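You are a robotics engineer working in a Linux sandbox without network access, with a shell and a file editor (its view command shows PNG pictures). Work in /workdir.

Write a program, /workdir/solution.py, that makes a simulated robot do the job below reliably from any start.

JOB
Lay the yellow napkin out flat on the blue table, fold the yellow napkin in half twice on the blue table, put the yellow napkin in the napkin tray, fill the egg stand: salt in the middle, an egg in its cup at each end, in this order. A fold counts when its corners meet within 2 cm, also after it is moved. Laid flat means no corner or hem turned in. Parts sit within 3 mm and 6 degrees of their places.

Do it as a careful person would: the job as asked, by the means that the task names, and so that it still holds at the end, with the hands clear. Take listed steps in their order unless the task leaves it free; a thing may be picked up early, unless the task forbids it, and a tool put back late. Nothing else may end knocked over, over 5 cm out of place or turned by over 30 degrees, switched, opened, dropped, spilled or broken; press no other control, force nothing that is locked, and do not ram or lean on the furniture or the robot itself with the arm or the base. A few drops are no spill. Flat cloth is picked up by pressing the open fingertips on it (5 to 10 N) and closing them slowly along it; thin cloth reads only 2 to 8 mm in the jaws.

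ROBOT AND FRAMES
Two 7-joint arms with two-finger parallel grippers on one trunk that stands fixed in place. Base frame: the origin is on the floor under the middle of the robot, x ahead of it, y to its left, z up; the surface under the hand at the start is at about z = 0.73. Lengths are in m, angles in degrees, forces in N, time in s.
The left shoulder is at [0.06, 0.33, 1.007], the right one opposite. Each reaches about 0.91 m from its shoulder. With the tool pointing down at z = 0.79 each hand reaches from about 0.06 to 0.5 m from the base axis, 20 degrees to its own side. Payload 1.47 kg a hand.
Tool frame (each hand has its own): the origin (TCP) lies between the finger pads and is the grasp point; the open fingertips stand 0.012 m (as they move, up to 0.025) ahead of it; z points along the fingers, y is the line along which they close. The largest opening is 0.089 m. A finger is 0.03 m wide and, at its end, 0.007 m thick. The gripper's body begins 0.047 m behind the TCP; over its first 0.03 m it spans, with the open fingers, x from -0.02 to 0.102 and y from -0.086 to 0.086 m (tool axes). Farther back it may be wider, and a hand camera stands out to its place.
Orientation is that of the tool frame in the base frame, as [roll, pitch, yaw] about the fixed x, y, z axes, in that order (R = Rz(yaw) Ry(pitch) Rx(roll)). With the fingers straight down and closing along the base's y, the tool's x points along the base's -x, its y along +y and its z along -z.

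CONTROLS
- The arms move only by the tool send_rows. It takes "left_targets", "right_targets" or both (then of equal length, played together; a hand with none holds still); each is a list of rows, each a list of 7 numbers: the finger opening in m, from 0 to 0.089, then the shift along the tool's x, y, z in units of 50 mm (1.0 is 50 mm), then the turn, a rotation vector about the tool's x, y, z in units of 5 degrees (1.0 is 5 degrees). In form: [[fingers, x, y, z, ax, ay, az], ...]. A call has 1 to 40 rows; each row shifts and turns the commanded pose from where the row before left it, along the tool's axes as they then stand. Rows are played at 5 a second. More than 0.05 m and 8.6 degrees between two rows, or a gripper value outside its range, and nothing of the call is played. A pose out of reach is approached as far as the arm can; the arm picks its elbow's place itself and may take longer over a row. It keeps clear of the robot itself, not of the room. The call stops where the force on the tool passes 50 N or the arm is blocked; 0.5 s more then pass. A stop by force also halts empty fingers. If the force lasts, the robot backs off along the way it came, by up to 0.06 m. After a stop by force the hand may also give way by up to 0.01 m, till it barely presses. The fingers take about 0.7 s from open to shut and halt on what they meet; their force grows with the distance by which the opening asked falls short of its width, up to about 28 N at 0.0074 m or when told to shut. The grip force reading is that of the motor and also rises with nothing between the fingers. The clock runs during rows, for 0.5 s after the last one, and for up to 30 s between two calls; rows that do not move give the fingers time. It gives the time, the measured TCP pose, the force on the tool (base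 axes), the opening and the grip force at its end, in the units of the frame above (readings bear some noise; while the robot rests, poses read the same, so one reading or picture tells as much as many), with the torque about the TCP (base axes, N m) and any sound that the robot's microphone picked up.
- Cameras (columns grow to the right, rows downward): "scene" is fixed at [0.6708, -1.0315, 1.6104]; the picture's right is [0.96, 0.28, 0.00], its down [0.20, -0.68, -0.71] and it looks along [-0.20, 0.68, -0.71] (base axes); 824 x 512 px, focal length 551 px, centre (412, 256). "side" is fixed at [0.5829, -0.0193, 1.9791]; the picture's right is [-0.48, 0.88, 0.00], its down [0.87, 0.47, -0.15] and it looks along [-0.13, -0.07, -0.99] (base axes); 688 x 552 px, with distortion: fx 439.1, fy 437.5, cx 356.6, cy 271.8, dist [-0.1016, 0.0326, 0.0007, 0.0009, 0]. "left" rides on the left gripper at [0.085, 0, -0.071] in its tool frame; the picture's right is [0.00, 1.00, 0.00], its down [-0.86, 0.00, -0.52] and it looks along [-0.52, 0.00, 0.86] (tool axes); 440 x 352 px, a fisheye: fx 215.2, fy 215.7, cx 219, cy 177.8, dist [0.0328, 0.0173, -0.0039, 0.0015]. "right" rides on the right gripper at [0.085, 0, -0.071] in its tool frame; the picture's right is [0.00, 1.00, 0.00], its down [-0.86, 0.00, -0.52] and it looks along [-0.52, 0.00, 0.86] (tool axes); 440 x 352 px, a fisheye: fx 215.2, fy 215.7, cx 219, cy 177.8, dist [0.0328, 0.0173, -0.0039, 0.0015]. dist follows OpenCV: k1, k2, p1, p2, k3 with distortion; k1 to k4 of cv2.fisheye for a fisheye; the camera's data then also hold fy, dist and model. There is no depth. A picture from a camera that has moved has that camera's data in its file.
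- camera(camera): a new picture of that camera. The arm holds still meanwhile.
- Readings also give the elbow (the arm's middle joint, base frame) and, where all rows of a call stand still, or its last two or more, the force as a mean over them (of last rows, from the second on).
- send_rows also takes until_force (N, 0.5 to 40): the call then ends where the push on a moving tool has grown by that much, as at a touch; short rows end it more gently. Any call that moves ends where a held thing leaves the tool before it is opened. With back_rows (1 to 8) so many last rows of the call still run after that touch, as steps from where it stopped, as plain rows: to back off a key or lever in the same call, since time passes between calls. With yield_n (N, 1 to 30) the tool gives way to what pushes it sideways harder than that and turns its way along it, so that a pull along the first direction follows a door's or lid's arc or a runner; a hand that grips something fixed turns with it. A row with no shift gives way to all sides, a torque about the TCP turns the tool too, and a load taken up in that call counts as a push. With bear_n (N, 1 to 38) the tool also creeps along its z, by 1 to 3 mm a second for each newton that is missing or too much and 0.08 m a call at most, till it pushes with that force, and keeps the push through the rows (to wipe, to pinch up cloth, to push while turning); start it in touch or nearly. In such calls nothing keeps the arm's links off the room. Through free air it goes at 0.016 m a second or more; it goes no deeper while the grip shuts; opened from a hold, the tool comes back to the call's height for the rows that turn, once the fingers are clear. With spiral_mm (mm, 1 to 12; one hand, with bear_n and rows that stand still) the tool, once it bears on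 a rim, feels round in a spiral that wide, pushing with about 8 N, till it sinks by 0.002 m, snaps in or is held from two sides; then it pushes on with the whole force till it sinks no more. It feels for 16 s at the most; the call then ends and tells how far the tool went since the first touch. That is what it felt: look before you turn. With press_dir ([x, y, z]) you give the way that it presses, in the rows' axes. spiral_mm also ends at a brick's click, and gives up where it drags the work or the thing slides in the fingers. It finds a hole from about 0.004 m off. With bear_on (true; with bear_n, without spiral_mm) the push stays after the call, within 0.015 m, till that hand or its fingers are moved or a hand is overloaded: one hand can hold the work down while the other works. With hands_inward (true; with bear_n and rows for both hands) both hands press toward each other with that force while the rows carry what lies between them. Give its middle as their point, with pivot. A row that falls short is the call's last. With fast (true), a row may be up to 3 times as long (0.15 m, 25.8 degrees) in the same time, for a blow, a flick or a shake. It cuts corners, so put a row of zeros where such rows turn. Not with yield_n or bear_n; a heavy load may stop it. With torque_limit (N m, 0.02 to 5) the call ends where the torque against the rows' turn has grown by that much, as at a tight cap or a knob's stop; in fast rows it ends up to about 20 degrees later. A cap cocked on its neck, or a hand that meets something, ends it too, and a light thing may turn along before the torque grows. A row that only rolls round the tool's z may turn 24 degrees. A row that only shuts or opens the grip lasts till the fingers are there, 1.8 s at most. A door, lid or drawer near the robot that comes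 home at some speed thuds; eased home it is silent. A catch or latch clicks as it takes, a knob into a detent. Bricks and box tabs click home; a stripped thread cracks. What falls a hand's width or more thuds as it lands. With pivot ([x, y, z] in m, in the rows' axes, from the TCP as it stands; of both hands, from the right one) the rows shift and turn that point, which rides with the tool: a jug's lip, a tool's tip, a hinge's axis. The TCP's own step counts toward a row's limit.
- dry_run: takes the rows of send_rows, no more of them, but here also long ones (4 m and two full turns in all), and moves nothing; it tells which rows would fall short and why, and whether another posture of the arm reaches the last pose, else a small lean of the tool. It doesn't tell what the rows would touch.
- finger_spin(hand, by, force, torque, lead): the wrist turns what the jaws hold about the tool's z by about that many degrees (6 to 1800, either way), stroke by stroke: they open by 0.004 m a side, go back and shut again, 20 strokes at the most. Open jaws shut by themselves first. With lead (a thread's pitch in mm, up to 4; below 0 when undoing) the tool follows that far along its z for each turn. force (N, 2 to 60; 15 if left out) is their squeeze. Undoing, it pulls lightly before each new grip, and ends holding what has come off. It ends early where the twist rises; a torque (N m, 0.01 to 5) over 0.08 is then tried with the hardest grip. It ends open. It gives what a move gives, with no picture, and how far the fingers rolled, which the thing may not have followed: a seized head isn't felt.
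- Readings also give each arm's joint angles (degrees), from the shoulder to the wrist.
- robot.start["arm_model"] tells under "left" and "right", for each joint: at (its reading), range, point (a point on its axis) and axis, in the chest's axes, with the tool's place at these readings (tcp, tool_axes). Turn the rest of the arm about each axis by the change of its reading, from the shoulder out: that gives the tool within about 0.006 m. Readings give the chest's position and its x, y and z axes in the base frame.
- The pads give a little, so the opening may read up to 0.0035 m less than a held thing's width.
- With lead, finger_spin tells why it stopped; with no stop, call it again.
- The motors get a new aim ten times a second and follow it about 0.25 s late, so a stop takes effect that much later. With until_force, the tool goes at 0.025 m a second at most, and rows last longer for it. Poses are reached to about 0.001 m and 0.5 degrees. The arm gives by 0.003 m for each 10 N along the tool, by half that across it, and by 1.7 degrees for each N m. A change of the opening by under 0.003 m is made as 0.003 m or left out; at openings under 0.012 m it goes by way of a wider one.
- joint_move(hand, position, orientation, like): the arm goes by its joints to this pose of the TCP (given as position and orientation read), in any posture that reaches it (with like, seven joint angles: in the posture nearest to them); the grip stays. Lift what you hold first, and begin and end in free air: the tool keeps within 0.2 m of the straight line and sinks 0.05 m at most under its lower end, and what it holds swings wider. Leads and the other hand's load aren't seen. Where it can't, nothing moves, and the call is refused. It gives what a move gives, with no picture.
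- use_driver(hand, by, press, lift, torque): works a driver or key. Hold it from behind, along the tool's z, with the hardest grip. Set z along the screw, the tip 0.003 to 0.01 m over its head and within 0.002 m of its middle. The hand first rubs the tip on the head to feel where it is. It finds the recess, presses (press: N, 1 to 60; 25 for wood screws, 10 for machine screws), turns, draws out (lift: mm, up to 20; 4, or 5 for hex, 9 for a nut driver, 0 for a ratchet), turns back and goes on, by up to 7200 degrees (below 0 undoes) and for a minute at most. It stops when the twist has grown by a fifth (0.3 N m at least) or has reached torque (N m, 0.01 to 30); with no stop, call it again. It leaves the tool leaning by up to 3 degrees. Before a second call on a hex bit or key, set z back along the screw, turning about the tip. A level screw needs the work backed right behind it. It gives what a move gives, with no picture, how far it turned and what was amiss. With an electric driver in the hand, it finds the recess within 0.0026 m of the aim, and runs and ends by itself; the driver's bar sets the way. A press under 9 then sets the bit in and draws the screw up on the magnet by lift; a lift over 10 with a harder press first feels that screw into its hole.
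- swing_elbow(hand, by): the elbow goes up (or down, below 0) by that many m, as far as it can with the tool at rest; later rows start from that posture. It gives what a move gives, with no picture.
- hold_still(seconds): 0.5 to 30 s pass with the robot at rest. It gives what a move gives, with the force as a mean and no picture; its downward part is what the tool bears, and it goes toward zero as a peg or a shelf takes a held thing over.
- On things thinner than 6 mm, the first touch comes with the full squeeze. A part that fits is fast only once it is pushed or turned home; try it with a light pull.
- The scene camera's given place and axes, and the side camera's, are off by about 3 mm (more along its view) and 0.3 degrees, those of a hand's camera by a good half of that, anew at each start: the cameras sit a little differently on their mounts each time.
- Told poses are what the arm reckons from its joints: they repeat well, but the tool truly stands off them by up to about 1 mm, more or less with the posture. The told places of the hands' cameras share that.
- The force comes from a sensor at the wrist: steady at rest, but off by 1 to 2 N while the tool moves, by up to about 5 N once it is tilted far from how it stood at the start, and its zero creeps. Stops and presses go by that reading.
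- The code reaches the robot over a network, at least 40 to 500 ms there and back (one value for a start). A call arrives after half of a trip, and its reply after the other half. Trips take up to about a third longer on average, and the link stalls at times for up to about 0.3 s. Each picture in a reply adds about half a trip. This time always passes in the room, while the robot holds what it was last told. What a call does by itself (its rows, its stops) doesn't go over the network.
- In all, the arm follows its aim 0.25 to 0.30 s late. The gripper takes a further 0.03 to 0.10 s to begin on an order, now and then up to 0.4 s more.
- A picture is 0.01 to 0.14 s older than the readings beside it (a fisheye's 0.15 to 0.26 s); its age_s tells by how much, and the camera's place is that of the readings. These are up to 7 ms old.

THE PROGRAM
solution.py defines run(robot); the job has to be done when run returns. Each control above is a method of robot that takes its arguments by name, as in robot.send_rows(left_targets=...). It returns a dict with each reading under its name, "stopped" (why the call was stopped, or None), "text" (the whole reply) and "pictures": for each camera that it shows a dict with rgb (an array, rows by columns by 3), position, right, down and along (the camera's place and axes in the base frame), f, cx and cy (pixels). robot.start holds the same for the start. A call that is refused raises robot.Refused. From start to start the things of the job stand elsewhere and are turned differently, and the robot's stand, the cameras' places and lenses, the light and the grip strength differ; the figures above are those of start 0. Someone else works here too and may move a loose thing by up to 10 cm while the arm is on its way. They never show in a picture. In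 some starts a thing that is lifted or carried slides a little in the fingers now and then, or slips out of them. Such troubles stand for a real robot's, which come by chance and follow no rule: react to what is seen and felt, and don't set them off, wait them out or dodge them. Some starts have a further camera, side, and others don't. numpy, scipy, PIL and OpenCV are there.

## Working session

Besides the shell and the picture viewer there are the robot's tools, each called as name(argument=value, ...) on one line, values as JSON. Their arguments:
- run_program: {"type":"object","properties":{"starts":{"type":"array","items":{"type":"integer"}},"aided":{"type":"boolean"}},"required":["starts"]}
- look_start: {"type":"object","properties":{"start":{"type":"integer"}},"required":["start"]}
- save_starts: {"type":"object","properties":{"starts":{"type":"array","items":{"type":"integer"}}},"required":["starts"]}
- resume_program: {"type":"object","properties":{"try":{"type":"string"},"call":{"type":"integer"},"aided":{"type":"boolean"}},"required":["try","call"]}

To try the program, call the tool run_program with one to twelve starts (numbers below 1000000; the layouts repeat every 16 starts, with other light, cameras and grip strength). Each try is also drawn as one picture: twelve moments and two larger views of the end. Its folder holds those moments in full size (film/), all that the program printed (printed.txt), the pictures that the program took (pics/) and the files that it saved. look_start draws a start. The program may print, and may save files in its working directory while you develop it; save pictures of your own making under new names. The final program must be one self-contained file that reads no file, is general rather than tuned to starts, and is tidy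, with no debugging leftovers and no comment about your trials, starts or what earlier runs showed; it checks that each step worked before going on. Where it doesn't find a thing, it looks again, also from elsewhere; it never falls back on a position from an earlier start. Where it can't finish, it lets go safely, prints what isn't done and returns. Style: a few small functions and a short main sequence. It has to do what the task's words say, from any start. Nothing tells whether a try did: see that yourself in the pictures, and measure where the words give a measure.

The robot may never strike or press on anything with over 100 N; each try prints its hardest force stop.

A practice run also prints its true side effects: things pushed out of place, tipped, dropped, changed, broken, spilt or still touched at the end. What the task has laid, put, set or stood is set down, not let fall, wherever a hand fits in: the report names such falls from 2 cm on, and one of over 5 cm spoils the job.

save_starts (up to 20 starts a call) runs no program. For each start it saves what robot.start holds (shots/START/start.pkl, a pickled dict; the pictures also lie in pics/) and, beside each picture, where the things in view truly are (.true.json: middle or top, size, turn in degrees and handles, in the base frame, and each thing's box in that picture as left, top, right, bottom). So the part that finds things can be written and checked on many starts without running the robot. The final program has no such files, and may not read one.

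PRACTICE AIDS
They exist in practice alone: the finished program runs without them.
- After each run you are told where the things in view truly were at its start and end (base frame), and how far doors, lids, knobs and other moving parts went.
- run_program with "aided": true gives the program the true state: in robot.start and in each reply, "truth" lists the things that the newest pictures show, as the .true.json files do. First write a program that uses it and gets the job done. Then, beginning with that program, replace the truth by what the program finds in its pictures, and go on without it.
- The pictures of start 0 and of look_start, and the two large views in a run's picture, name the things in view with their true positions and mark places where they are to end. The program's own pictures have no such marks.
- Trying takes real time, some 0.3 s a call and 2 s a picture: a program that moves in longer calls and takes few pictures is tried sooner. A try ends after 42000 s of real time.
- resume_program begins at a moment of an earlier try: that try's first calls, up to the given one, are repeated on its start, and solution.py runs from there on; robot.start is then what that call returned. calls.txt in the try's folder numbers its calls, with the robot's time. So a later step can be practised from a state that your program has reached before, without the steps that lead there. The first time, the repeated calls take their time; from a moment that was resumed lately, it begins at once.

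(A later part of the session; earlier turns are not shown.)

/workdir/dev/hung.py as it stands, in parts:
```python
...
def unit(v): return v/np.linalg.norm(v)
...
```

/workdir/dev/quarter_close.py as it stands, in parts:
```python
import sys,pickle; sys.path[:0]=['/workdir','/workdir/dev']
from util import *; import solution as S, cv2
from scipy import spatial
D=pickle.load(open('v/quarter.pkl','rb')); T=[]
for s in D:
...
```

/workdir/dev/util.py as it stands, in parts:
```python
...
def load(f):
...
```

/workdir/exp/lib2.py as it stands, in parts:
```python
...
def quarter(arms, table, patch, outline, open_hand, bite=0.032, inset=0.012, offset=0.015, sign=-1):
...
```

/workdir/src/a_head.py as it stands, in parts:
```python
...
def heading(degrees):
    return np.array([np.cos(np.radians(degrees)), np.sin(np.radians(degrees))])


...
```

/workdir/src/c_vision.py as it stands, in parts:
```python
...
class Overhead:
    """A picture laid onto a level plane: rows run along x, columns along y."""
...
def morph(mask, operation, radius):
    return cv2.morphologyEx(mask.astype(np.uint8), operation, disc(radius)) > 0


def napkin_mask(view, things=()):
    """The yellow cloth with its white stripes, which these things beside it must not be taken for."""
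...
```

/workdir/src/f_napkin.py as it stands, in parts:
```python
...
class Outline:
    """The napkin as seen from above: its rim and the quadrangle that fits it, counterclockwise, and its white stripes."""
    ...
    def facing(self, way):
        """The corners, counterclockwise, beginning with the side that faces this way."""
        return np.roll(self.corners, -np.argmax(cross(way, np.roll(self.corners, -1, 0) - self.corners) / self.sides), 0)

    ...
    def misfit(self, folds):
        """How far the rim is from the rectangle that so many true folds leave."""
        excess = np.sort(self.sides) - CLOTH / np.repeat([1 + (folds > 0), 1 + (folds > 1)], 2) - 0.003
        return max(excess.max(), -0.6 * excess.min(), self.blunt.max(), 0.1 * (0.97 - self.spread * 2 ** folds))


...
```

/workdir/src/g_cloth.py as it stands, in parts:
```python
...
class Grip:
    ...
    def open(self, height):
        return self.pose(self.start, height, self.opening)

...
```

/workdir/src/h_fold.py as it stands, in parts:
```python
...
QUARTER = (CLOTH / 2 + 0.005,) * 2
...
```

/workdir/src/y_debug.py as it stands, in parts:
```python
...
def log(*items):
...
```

View /workdir/v/m.jpg

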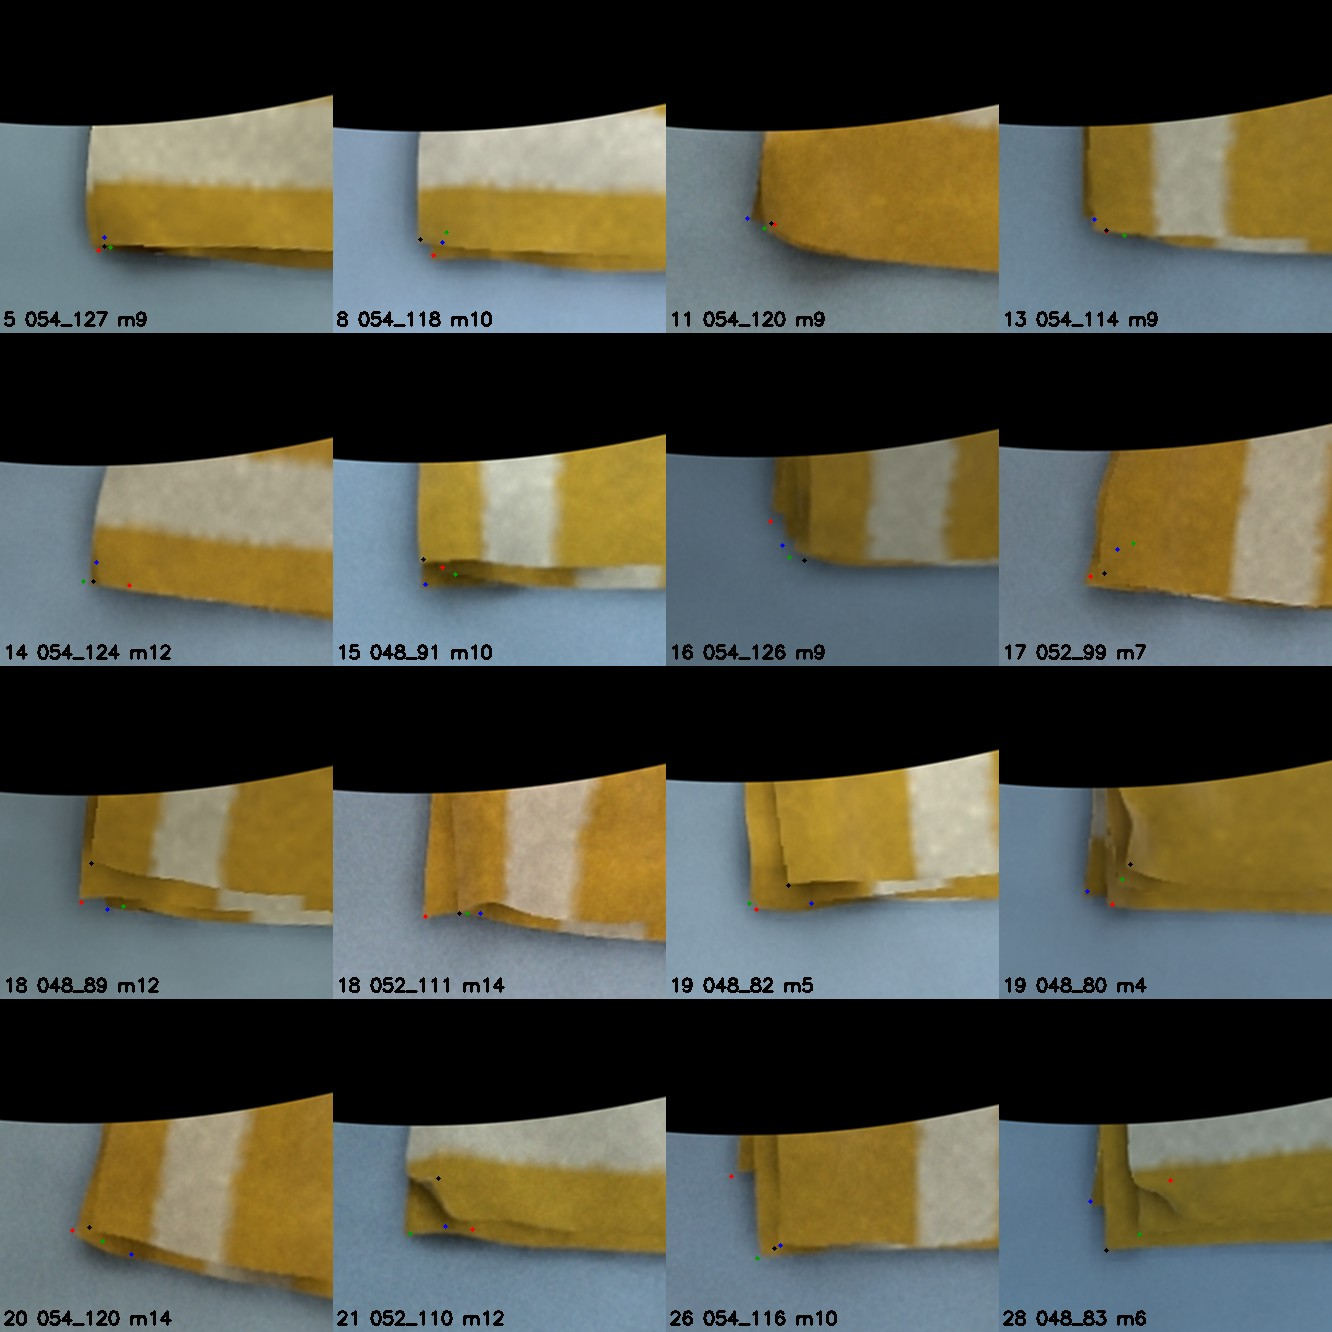

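```bash
cd /workdir; cat > dev/quarter_edges.py <<'E'
import sys,pickle; sys.path[:0]=['/workdir','/workdir/dev']
from util import *; import solution as S, cv2
from scipy import spatial, ndimage
D=pickle.load(open(sys.argv[1] if sys.argv[1:] else 'v/quarter.pkl','rb')); T=[]
for s in D:
    p=s['over']; c=s['own']; true=spatial.distance.pdist(c).max()*1000
    if true>60: continue
    view=S.Overhead(p,c[:,:2].mean(0)+(.08,-.08),0.2); o=S.Outline(view,S.napkin_mask(view))
    q=o.facing(-S.heading(0)); corner=q[0]; pic=s['close']; pic.setdefault('hue',p['hue'])
    v=S.Overhead(pic,corner+(.015,-.015),.04,S.TABLE+.005,.0005)
    seen=~S.morph(v.light<-3.5,cv2.MORPH_DILATE,8)
    cloth=S.morph((v.red+v.yellow>.25)&seen,cv2.MORPH_OPEN,2)
    ways=np.c_[S.unit(q[1]-q[0]),S.unit(q[3]-q[0])]
    uv=(v.xy-corner)@ways
    near=cloth&(uv.max(-1)<.035)
    uv=uv-np.percentile(uv[near],1,axis=0)
    g=lambda a: np.stack([ndimage.gaussian_filter(a,1.3,o_) for o_ in ((1,0),(0,1))])
    gl,gy=g(v.light),g(v.yellow)
    bg=np.stack([ndimage.median_filter(a,15) for a in gl])
    e=np.linalg.norm(gl-bg,axis=0)-.5*ndimage.maximum_filter(np.linalg.norm(gy,axis=0),3)
    res=[]
    for thr in (.005,.007,.01):
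        edge=(e>thr)&S.morph(near,cv2.MORPH_ERODE,4)
        d=np.sort(uv[edge].min(-1))[::-1]
        res+= [d[n]*1000 if len(d)>n else 0 for n in (20,40)]
    edge=(e>.007)&S.morph(near,cv2.MORPH_ERODE,4)
    im=np.ascontiguousarray(cv2.remap(pic['rgb'],v.uv,None,cv2.INTER_CUBIC)[...,::-1]); im[edge]=(255,0,0)
    im=cv2.resize(im[::-1,::-1],None,fx=1.4,fy=1.4)
    cv2.putText(im,f"{true:.0f} m{o.misfit(2)*1000:.0f} e{res[2]:.0f}",(3,215),0,.6,(0,0,0),2); T.append((true,im,s['name'],o.misfit(2)*1000,res))
T.sort(key=lambda t:t[0])
for t in T: print('%2.0f %-7s m%2.0f'%(t[0],t[2],t[3]),' '.join('%4.1f'%r for r in t[4]))
T=[t[1] for t in T]; T+=[T[0]*0]*(-len(T)%6)
cv2.imwrite('v/m.jpg',np.vstack([np.hstack(T[i:i+6]) for i in range(0,len(T),6)]),[1,90])
E
python3 dev/quarter_edges.py
```

```text
 5 054_127 m 9 28.5 24.2 21.7 20.2 10.7  5.7
 8 054_118 m10 30.5 27.0 11.5  8.9  4.5  4.3
11 054_120 m 9 13.6 10.0  3.5  2.6  2.5  1.8
13 054_114 m 9 27.2 26.3 26.2 24.3  4.3  3.7
14 052_109 m15 12.8 11.7 11.6  7.9  7.9  7.3
14 054_124 m12 27.0 25.2 21.6 19.0  0.0  0.0
15 048_91  m10 29.5 28.5 29.0 28.0 11.5  9.5
16 054_126 m 9 22.0 20.1 20.5 12.5 12.0 11.9
17 052_99  m 7 27.0 24.6 24.8 22.2  3.8  3.4
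18 048_89  m12 29.3 27.2 25.9 23.4 12.2 11.5
18 052_111 m14 28.5 27.2 27.5 22.4 19.7 13.8
19 048_82  m 5 20.3 18.5 18.4 11.9 11.2 10.8
19 048_80  m 4 25.5 23.5 19.9 13.7 13.6 13.1
20 054_120 m14 27.7 26.7 25.8 24.1  7.5  7.0
21 052_110 m12 16.7 14.4 10.9  9.9 10.4  9.4
21 054_115 m18 14.0 13.4 10.5  9.0  8.0  5.5
22 052_108 m17 29.1 27.9 28.6 22.7  0.0  0.0
24 052_98  m17 24.2 23.3 23.3 22.3 18.6 18.1
24 052_101 m19 25.6 23.6 24.0 10.3  7.4  6.4
24 052_100 m20 29.1 28.1 28.3 26.3 11.3 11.0
25 052_103 m22 27.1 25.9 24.1 16.6  4.3  4.0
26 048_95  m17 13.5 10.1  9.9  9.3  9.4  8.9
26 054_116 m10 17.9 16.5 15.2 12.1 11.9 11.4
28 054_115 m26 13.7 12.1  7.9  4.5  4.2  3.9
28 048_83  m 6 21.6 20.0 20.5 17.6 17.5 16.5
29 052_96  m15 13.0 11.9 11.9 10.6 10.4  9.9
31 048_86  m20 24.9 23.5 24.9 23.5 24.5 23.0
32 048_81  m20 24.5 22.0 21.5 18.5 18.3 17.5
32 054_121 m17 27.7 26.6 26.4 25.0 21.8 10.4
```

View /workdir/v/m.jpg

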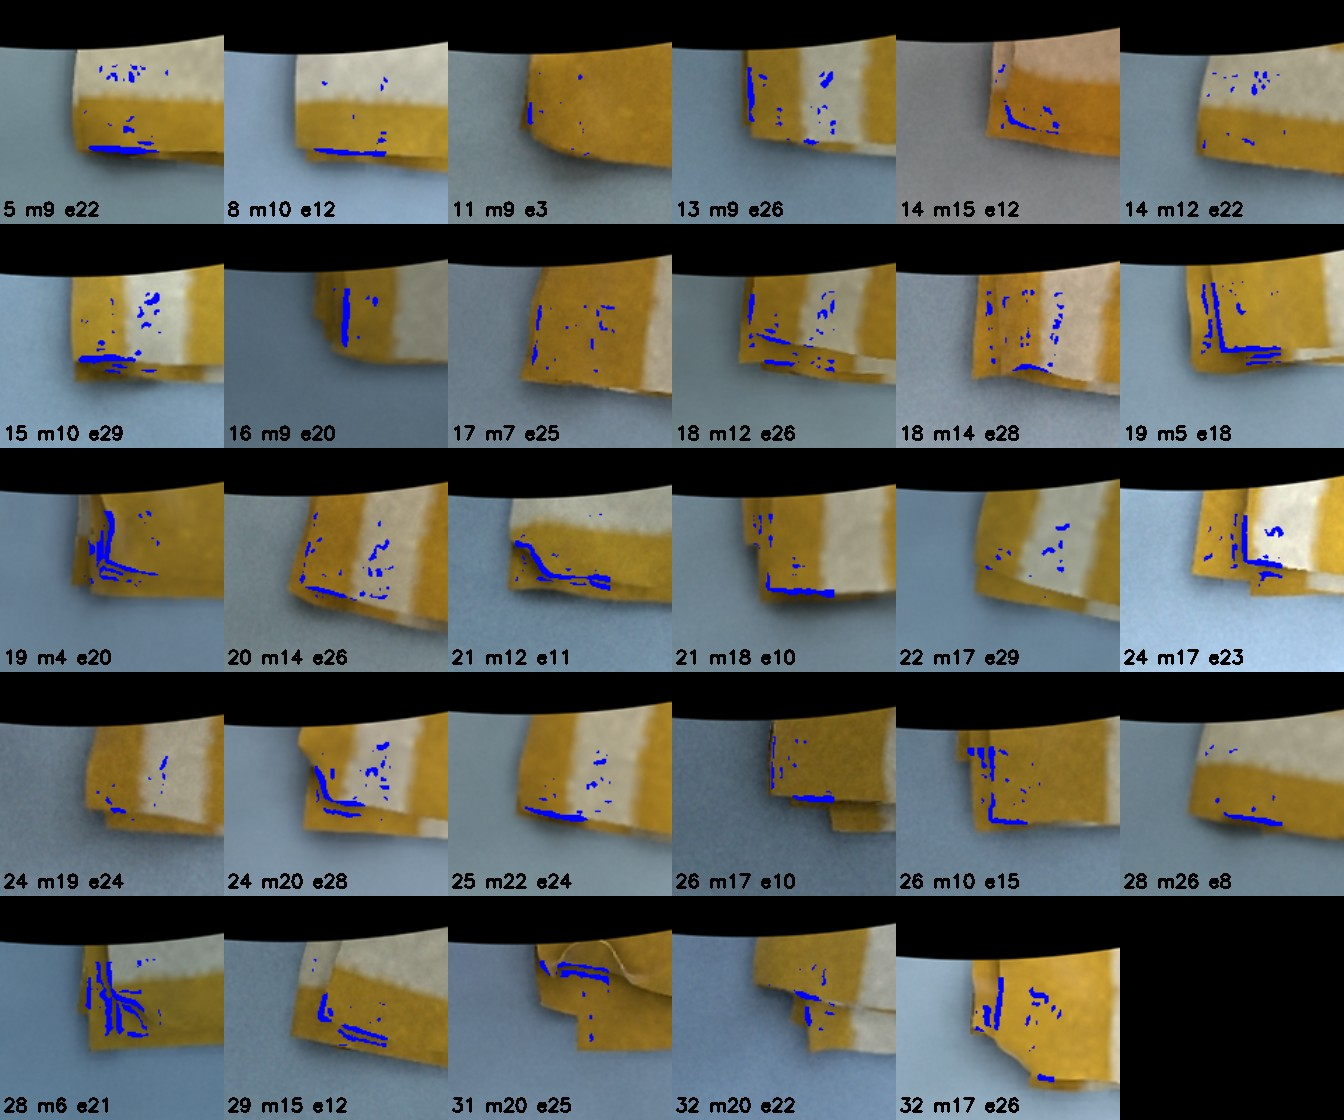

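```bash
cd /workdir; cat > dev/quarter_edges2.py <<'E'
import sys,pickle; sys.path[:0]=['/workdir','/workdir/dev']
from util import *; import solution as S, cv2
from solution import morph,unit
from scipy import spatial, ndimage
D=pickle.load(open(sys.argv[1] if sys.argv[1:] else 'v/quarter.pkl','rb')); T=[]
for s in D:
    p=s['over']; c=s['own']; true=spatial.distance.pdist(c).max()*1000
    if true>60: continue
    view=S.Overhead(p,c[:,:2].mean(0)+(.08,-.08),0.2); o=S.Outline(view,S.napkin_mask(view))
    corners=o.facing(-S.heading(0)); pic=s['close']; pic.setdefault('hue',p['hue'])
    view=S.Overhead(pic,corners[0],.05,S.TABLE+.005,.0005)
    inward=(view.xy-corners[0])@np.c_[unit(corners[1]-corners[0]),unit(corners[3]-corners[0])]
    cloth=morph((view.red+view.yellow>.25)&(inward.max(-1)<.035),cv2.MORPH_ERODE,5)
    shade,stripe=(ndimage.gaussian_gradient_magnitude(plane,1.3) for plane in (view.light,view.yellow))
    res=[np.median(shade[cloth])*1000]
    for thr in (.009,.011,.013):
        edges=(shade-.5*ndimage.maximum_filter(stripe,3)>thr)&cloth
        labels,_=ndimage.label(edges); edges&=np.bincount(labels.ravel())[labels]>25
        depths=(inward[edges]-inward[cloth].min(0)).min(-1)+.0025
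        res.append(np.sort(np.r_[np.zeros(25),depths])[-25]*1000)
    T.append((true,s['name'],o.misfit(2)*1000,res))
for t in sorted(T): print('%2.0f %-7s m%2.0f'%t[:3],' '.join('%4.1f'%r for r in t[3]),'| %4.1f'%(t[2]+.7*t[3][2]))
E
python3 dev/quarter_edges2.py
```

```text
 5 054_127 m 9  8.9 12.4 12.2 11.8 | 17.6
 8 054_118 m10  7.0 12.5  5.1  5.0 | 13.9
11 054_120 m 9  8.5  7.9  5.8  3.9 | 12.7
13 054_114 m 9  8.5 25.4  5.0  4.8 | 12.3
14 052_109 m15 10.6  7.9  7.8  7.6 | 20.0
14 054_124 m12  6.5  0.0  0.0  0.0 | 11.7
15 048_91  m10  8.7 29.0 28.5  9.6 | 29.5
16 054_126 m 9 10.3 72.8 72.8 72.5 | 60.1
17 052_99  m 7  7.0  5.0  4.9  4.1 | 10.6
18 048_89  m12 10.3 23.3 12.5 12.5 | 20.6
18 052_111 m14 13.5 18.0 17.7 17.3 | 26.3
19 048_82  m 5  9.7 18.8 11.9 11.8 | 13.3
19 048_80  m 4 13.8 24.5 14.5 14.5 | 14.5
20 054_120 m14  9.0  8.1  8.1  8.1 | 19.4
21 052_110 m12 12.9 11.4 11.1 11.1 | 19.5
21 054_115 m18 10.7 11.0 11.0 10.5 | 25.3
22 052_108 m17  7.8 28.4  9.4  0.0 | 23.4
24 052_98  m17 14.4 24.3 23.9 19.2 | 33.6
24 052_101 m19  9.4 10.6  7.1  7.0 | 23.5
24 052_100 m20 11.3 30.3 29.3 12.1 | 40.3
25 052_103 m22  7.9 25.2  8.4  5.3 | 28.3
26 048_95  m17  7.8  5.8  5.8  5.7 | 21.4
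26 054_116 m10  9.0 63.9 63.8 63.7 | 54.5
28 054_115 m26  7.1  6.2  6.0  5.9 | 30.3
28 048_83  m 6 17.3 23.4 23.3 23.0 | 22.4
29 052_96  m15  9.7 11.1 10.9 10.9 | 22.5
31 048_86  m20 13.1 25.0 25.0 25.0 | 37.7
32 048_81  m20  8.9 19.4 19.4 19.4 | 33.4
32 054_121 m17  6.6 12.7 12.7 12.7 | 26.3
```

```bash
cd /workdir; python3 - <<'E'
s=open('dev/quarter_edges2.py').read()
s=s.replace("(inward.max(-1)<.035),cv2.MORPH_ERODE,5)","(np.abs(inward-.01).max(-1)<.025),cv2.MORPH_ERODE,5)")
s=s.replace("for plane in (view.light,view.yellow))","for plane in (view.light-ndimage.gaussian_filter(ndimage.median_filter(view.light,5),5)*0-bg,view.yellow))")
s=s.replace("    shade,stripe=","    m=morph((view.red+view.yellow>.25),cv2.MORPH_ERODE,2).astype(float); bg=ndimage.gaussian_filter(view.light*m,5)/(ndimage.gaussian_filter(m,5)+1e-6)\n    shade,stripe=")
s=s.replace("(.009,.011,.013)","(.007,.009,.011)")
open('dev/quarter_edges2.py','w').write(s)
E
python3 dev/quarter_edges2.py
```

```text
 5 054_127 m 9  6.5 20.7  7.4  7.1 | 14.2
 8 054_118 m10  6.1 10.3  7.5  4.5 | 15.6
11 054_120 m 9  6.2  3.0  3.0  2.9 | 10.8
13 054_114 m 9  7.2 25.4  7.1  6.9 | 13.8
14 052_109 m15  9.2  7.8  7.7  0.0 | 20.0
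14 054_124 m12  5.5 19.2  0.0  0.0 | 11.7
15 048_91  m10  7.6 29.0 28.0 12.0 | 29.2
16 054_126 m 9  8.5 13.5 12.0 11.6 | 17.5
17 052_99  m 7  6.2  0.0  0.0  0.0 |  7.2
18 048_89  m12 10.5 28.8 15.2 15.0 | 22.5
18 052_111 m14 10.7 22.5 21.6  7.5 | 29.0
19 048_82  m 5  7.8 13.6 13.1 12.6 | 14.1
19 048_80  m 4 11.5 14.1 14.1 14.0 | 14.2
20 054_120 m14  8.3 25.9  9.1  9.0 | 20.2
21 052_110 m12 10.3 13.9 10.5 10.5 | 19.1
21 054_115 m18  8.4  9.1  9.1  8.5 | 23.9
22 052_108 m17  6.8 28.8 11.2 10.2 | 24.7
24 052_98  m17  9.8 24.3 19.1 19.1 | 30.2
24 052_101 m19  8.2 11.1 10.4  0.0 | 25.8
24 052_100 m20  8.5 29.7 15.1 14.7 | 30.4
25 052_103 m22  6.0 24.6  8.2  7.8 | 28.2
26 048_95  m17  8.1  8.5  8.4  8.2 | 23.3
26 054_116 m10  7.2 15.1 12.6 12.6 | 18.7
28 054_115 m26  6.7 14.2  8.3  7.8 | 31.9
28 048_83  m 6 12.6 22.6 20.1 18.2 | 20.2
29 052_96  m15  9.1 10.8 10.6 10.5 | 22.3
31 048_86  m20  6.7 24.5 23.5 23.5 | 36.7
32 048_81  m20  8.2 19.1 19.1 18.6 | 33.2
32 054_121 m17  5.7 25.7 12.4 12.3 | 26.1
```

```bash
cd /workdir; python3 - <<'E'
import re,glob,ast,numpy as np
from scipy import spatial
R=[]
for d in sorted(glob.glob('runs/05[24]_start*')):
    L=open(d+'/log.txt').read().split('\n'); half=None; last=None
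    for l in L:
        m=re.search(r'own=(\[\[.*?\]\])',l)
        if m: last=np.array(ast.literal_eval(m.group(1)))
        if ' HALF ' in l:
            D=spatial.distance.squareform(spatial.distance.pdist(last)); np.fill_diagonal(D,9)
            half=(float(l.split()[2])*1000,sorted(set(np.round(D.min(1)*1000).astype(int))),float(l.split()[0]))
            if half[0]>15: R.append((half,None,None,d))
        if ' QUARTER ' in l and half and half[0]<=15:
            R.append((half,round(spatial.distance.pdist(last).max()*1000),float(l.split()[2])*1000,d))
for r in sorted(R,key=lambda r:r[0][0]): print('%4.0f'%r[0][0],[int(x) for x in r[0][1]],r[1],r[2],r[3][5:],r[0][2])
E
for d in runs/054_*; do echo $d $(grep -c " BAR " $d/log.txt) $(grep " BAR \| HALF \|QUARTER\|UNFOLD" $d/log.txt | awk '{printf "%s:%d ", substr($2,1,1), $1}') $(tail -1 $d/log.txt | cut -c1-7); done
```

```text
   5 [15, 23] 29 15.0 052_start96 321.0
   5 [9, 14] 28 26.0 054_start115 185.6
   6 [8, 12] 17 8.0 052_start99 276.3
   6 [7, 21] 8 10.0 054_start118 469.3
   8 [6, 10] 13 12.0 054_start114 284.6
   8 [6, 9] 5 9.0 054_start127 316.0
   9 [16, 31] 324 303.0 052_start106 337.7
   9 [13, 15] 14 15.0 052_start109 314.9
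   9 [10, 27] 327 144.0 054_start112 445.6
   9 [8, 9] 21 19.0 054_start115 457.6
   9 [1, 8] 26 9.0 054_start116 325.1
   9 [6, 17] 32 17.0 054_start121 253.8
   9 [15, 22] 156 40.0 054_start122 492.6
  10 [7, 15] 24 20.0 052_start100 199.5
  10 [10, 11] 24 16.0 052_start101 222.2
  10 [1, 11] 20 14.0 054_start120 203.0
  10 [11, 12] 11 9.0 054_start120 424.1
  11 [8, 11] 25 23.0 052_start103 321.7
  11 [9, 19] 21 11.0 052_start110 248.4
  11 [10, 13] 18 14.0 052_start111 215.7
  11 [2, 8] 14 12.0 054_start124 224.6
  11 [2, 4] 16 8.0 054_start126 310.6
  12 [6, 10] 22 16.0 052_start108 184.8
  13 [6, 12] 24 17.0 052_start98 209.5
  15 [5, 10] 332 171.0 054_start118 296.7
  16 [13, 19] None None 054_start121 542.7
runs/054_start112 6 B:88 B:127 B:160 B:263 B:298 B:317 H:445 Q:553 714.5
runs/054_start114 3 B:94 B:129 B:200 H:284 Q:356 615.8
runs/054_start115 6 B:88 B:117 H:185 Q:291 B:298 U:326 B:326 B:356 B:376 H:457 Q:530 803.3
runs/054_start116 6 B:82 B:112 B:141 B:174 B:188 B:218 H:325 Q:386 621.6
runs/054_start117 5 B:81 B:114 B:141 B:171 B:189 H:275 517.8
runs/054_start118 7 B:127 B:161 B:193 H:296 Q:296 B:296 U:333 B:333 B:368 B:402 H:469 Q:543 819.3
runs/054_start120 7 B:63 B:96 B:126 H:203 Q:268 B:275 U:308 B:308 B:340 B:363 H:424 Q:495 735.3
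runs/054_start121 9 B:63 B:93 B:124 B:155 H:253 Q:324 B:331 U:360 B:360 B:389 B:413 B:464 H:542 Q:542 771.3
runs/054_start122 8 B:40 B:71 B:105 B:177 B:240 B:305 B:335 B:356 H:492 Q:563 732.2
runs/054_start124 3 B:86 B:114 B:157 H:224 Q:287 530.2
runs/054_start126 4 B:84 B:123 B:157 B:243 H:310 Q:383 674.7
runs/054_start127 4 B:97 B:133 B:166 B:198 H:316 Q:391 662.1
```

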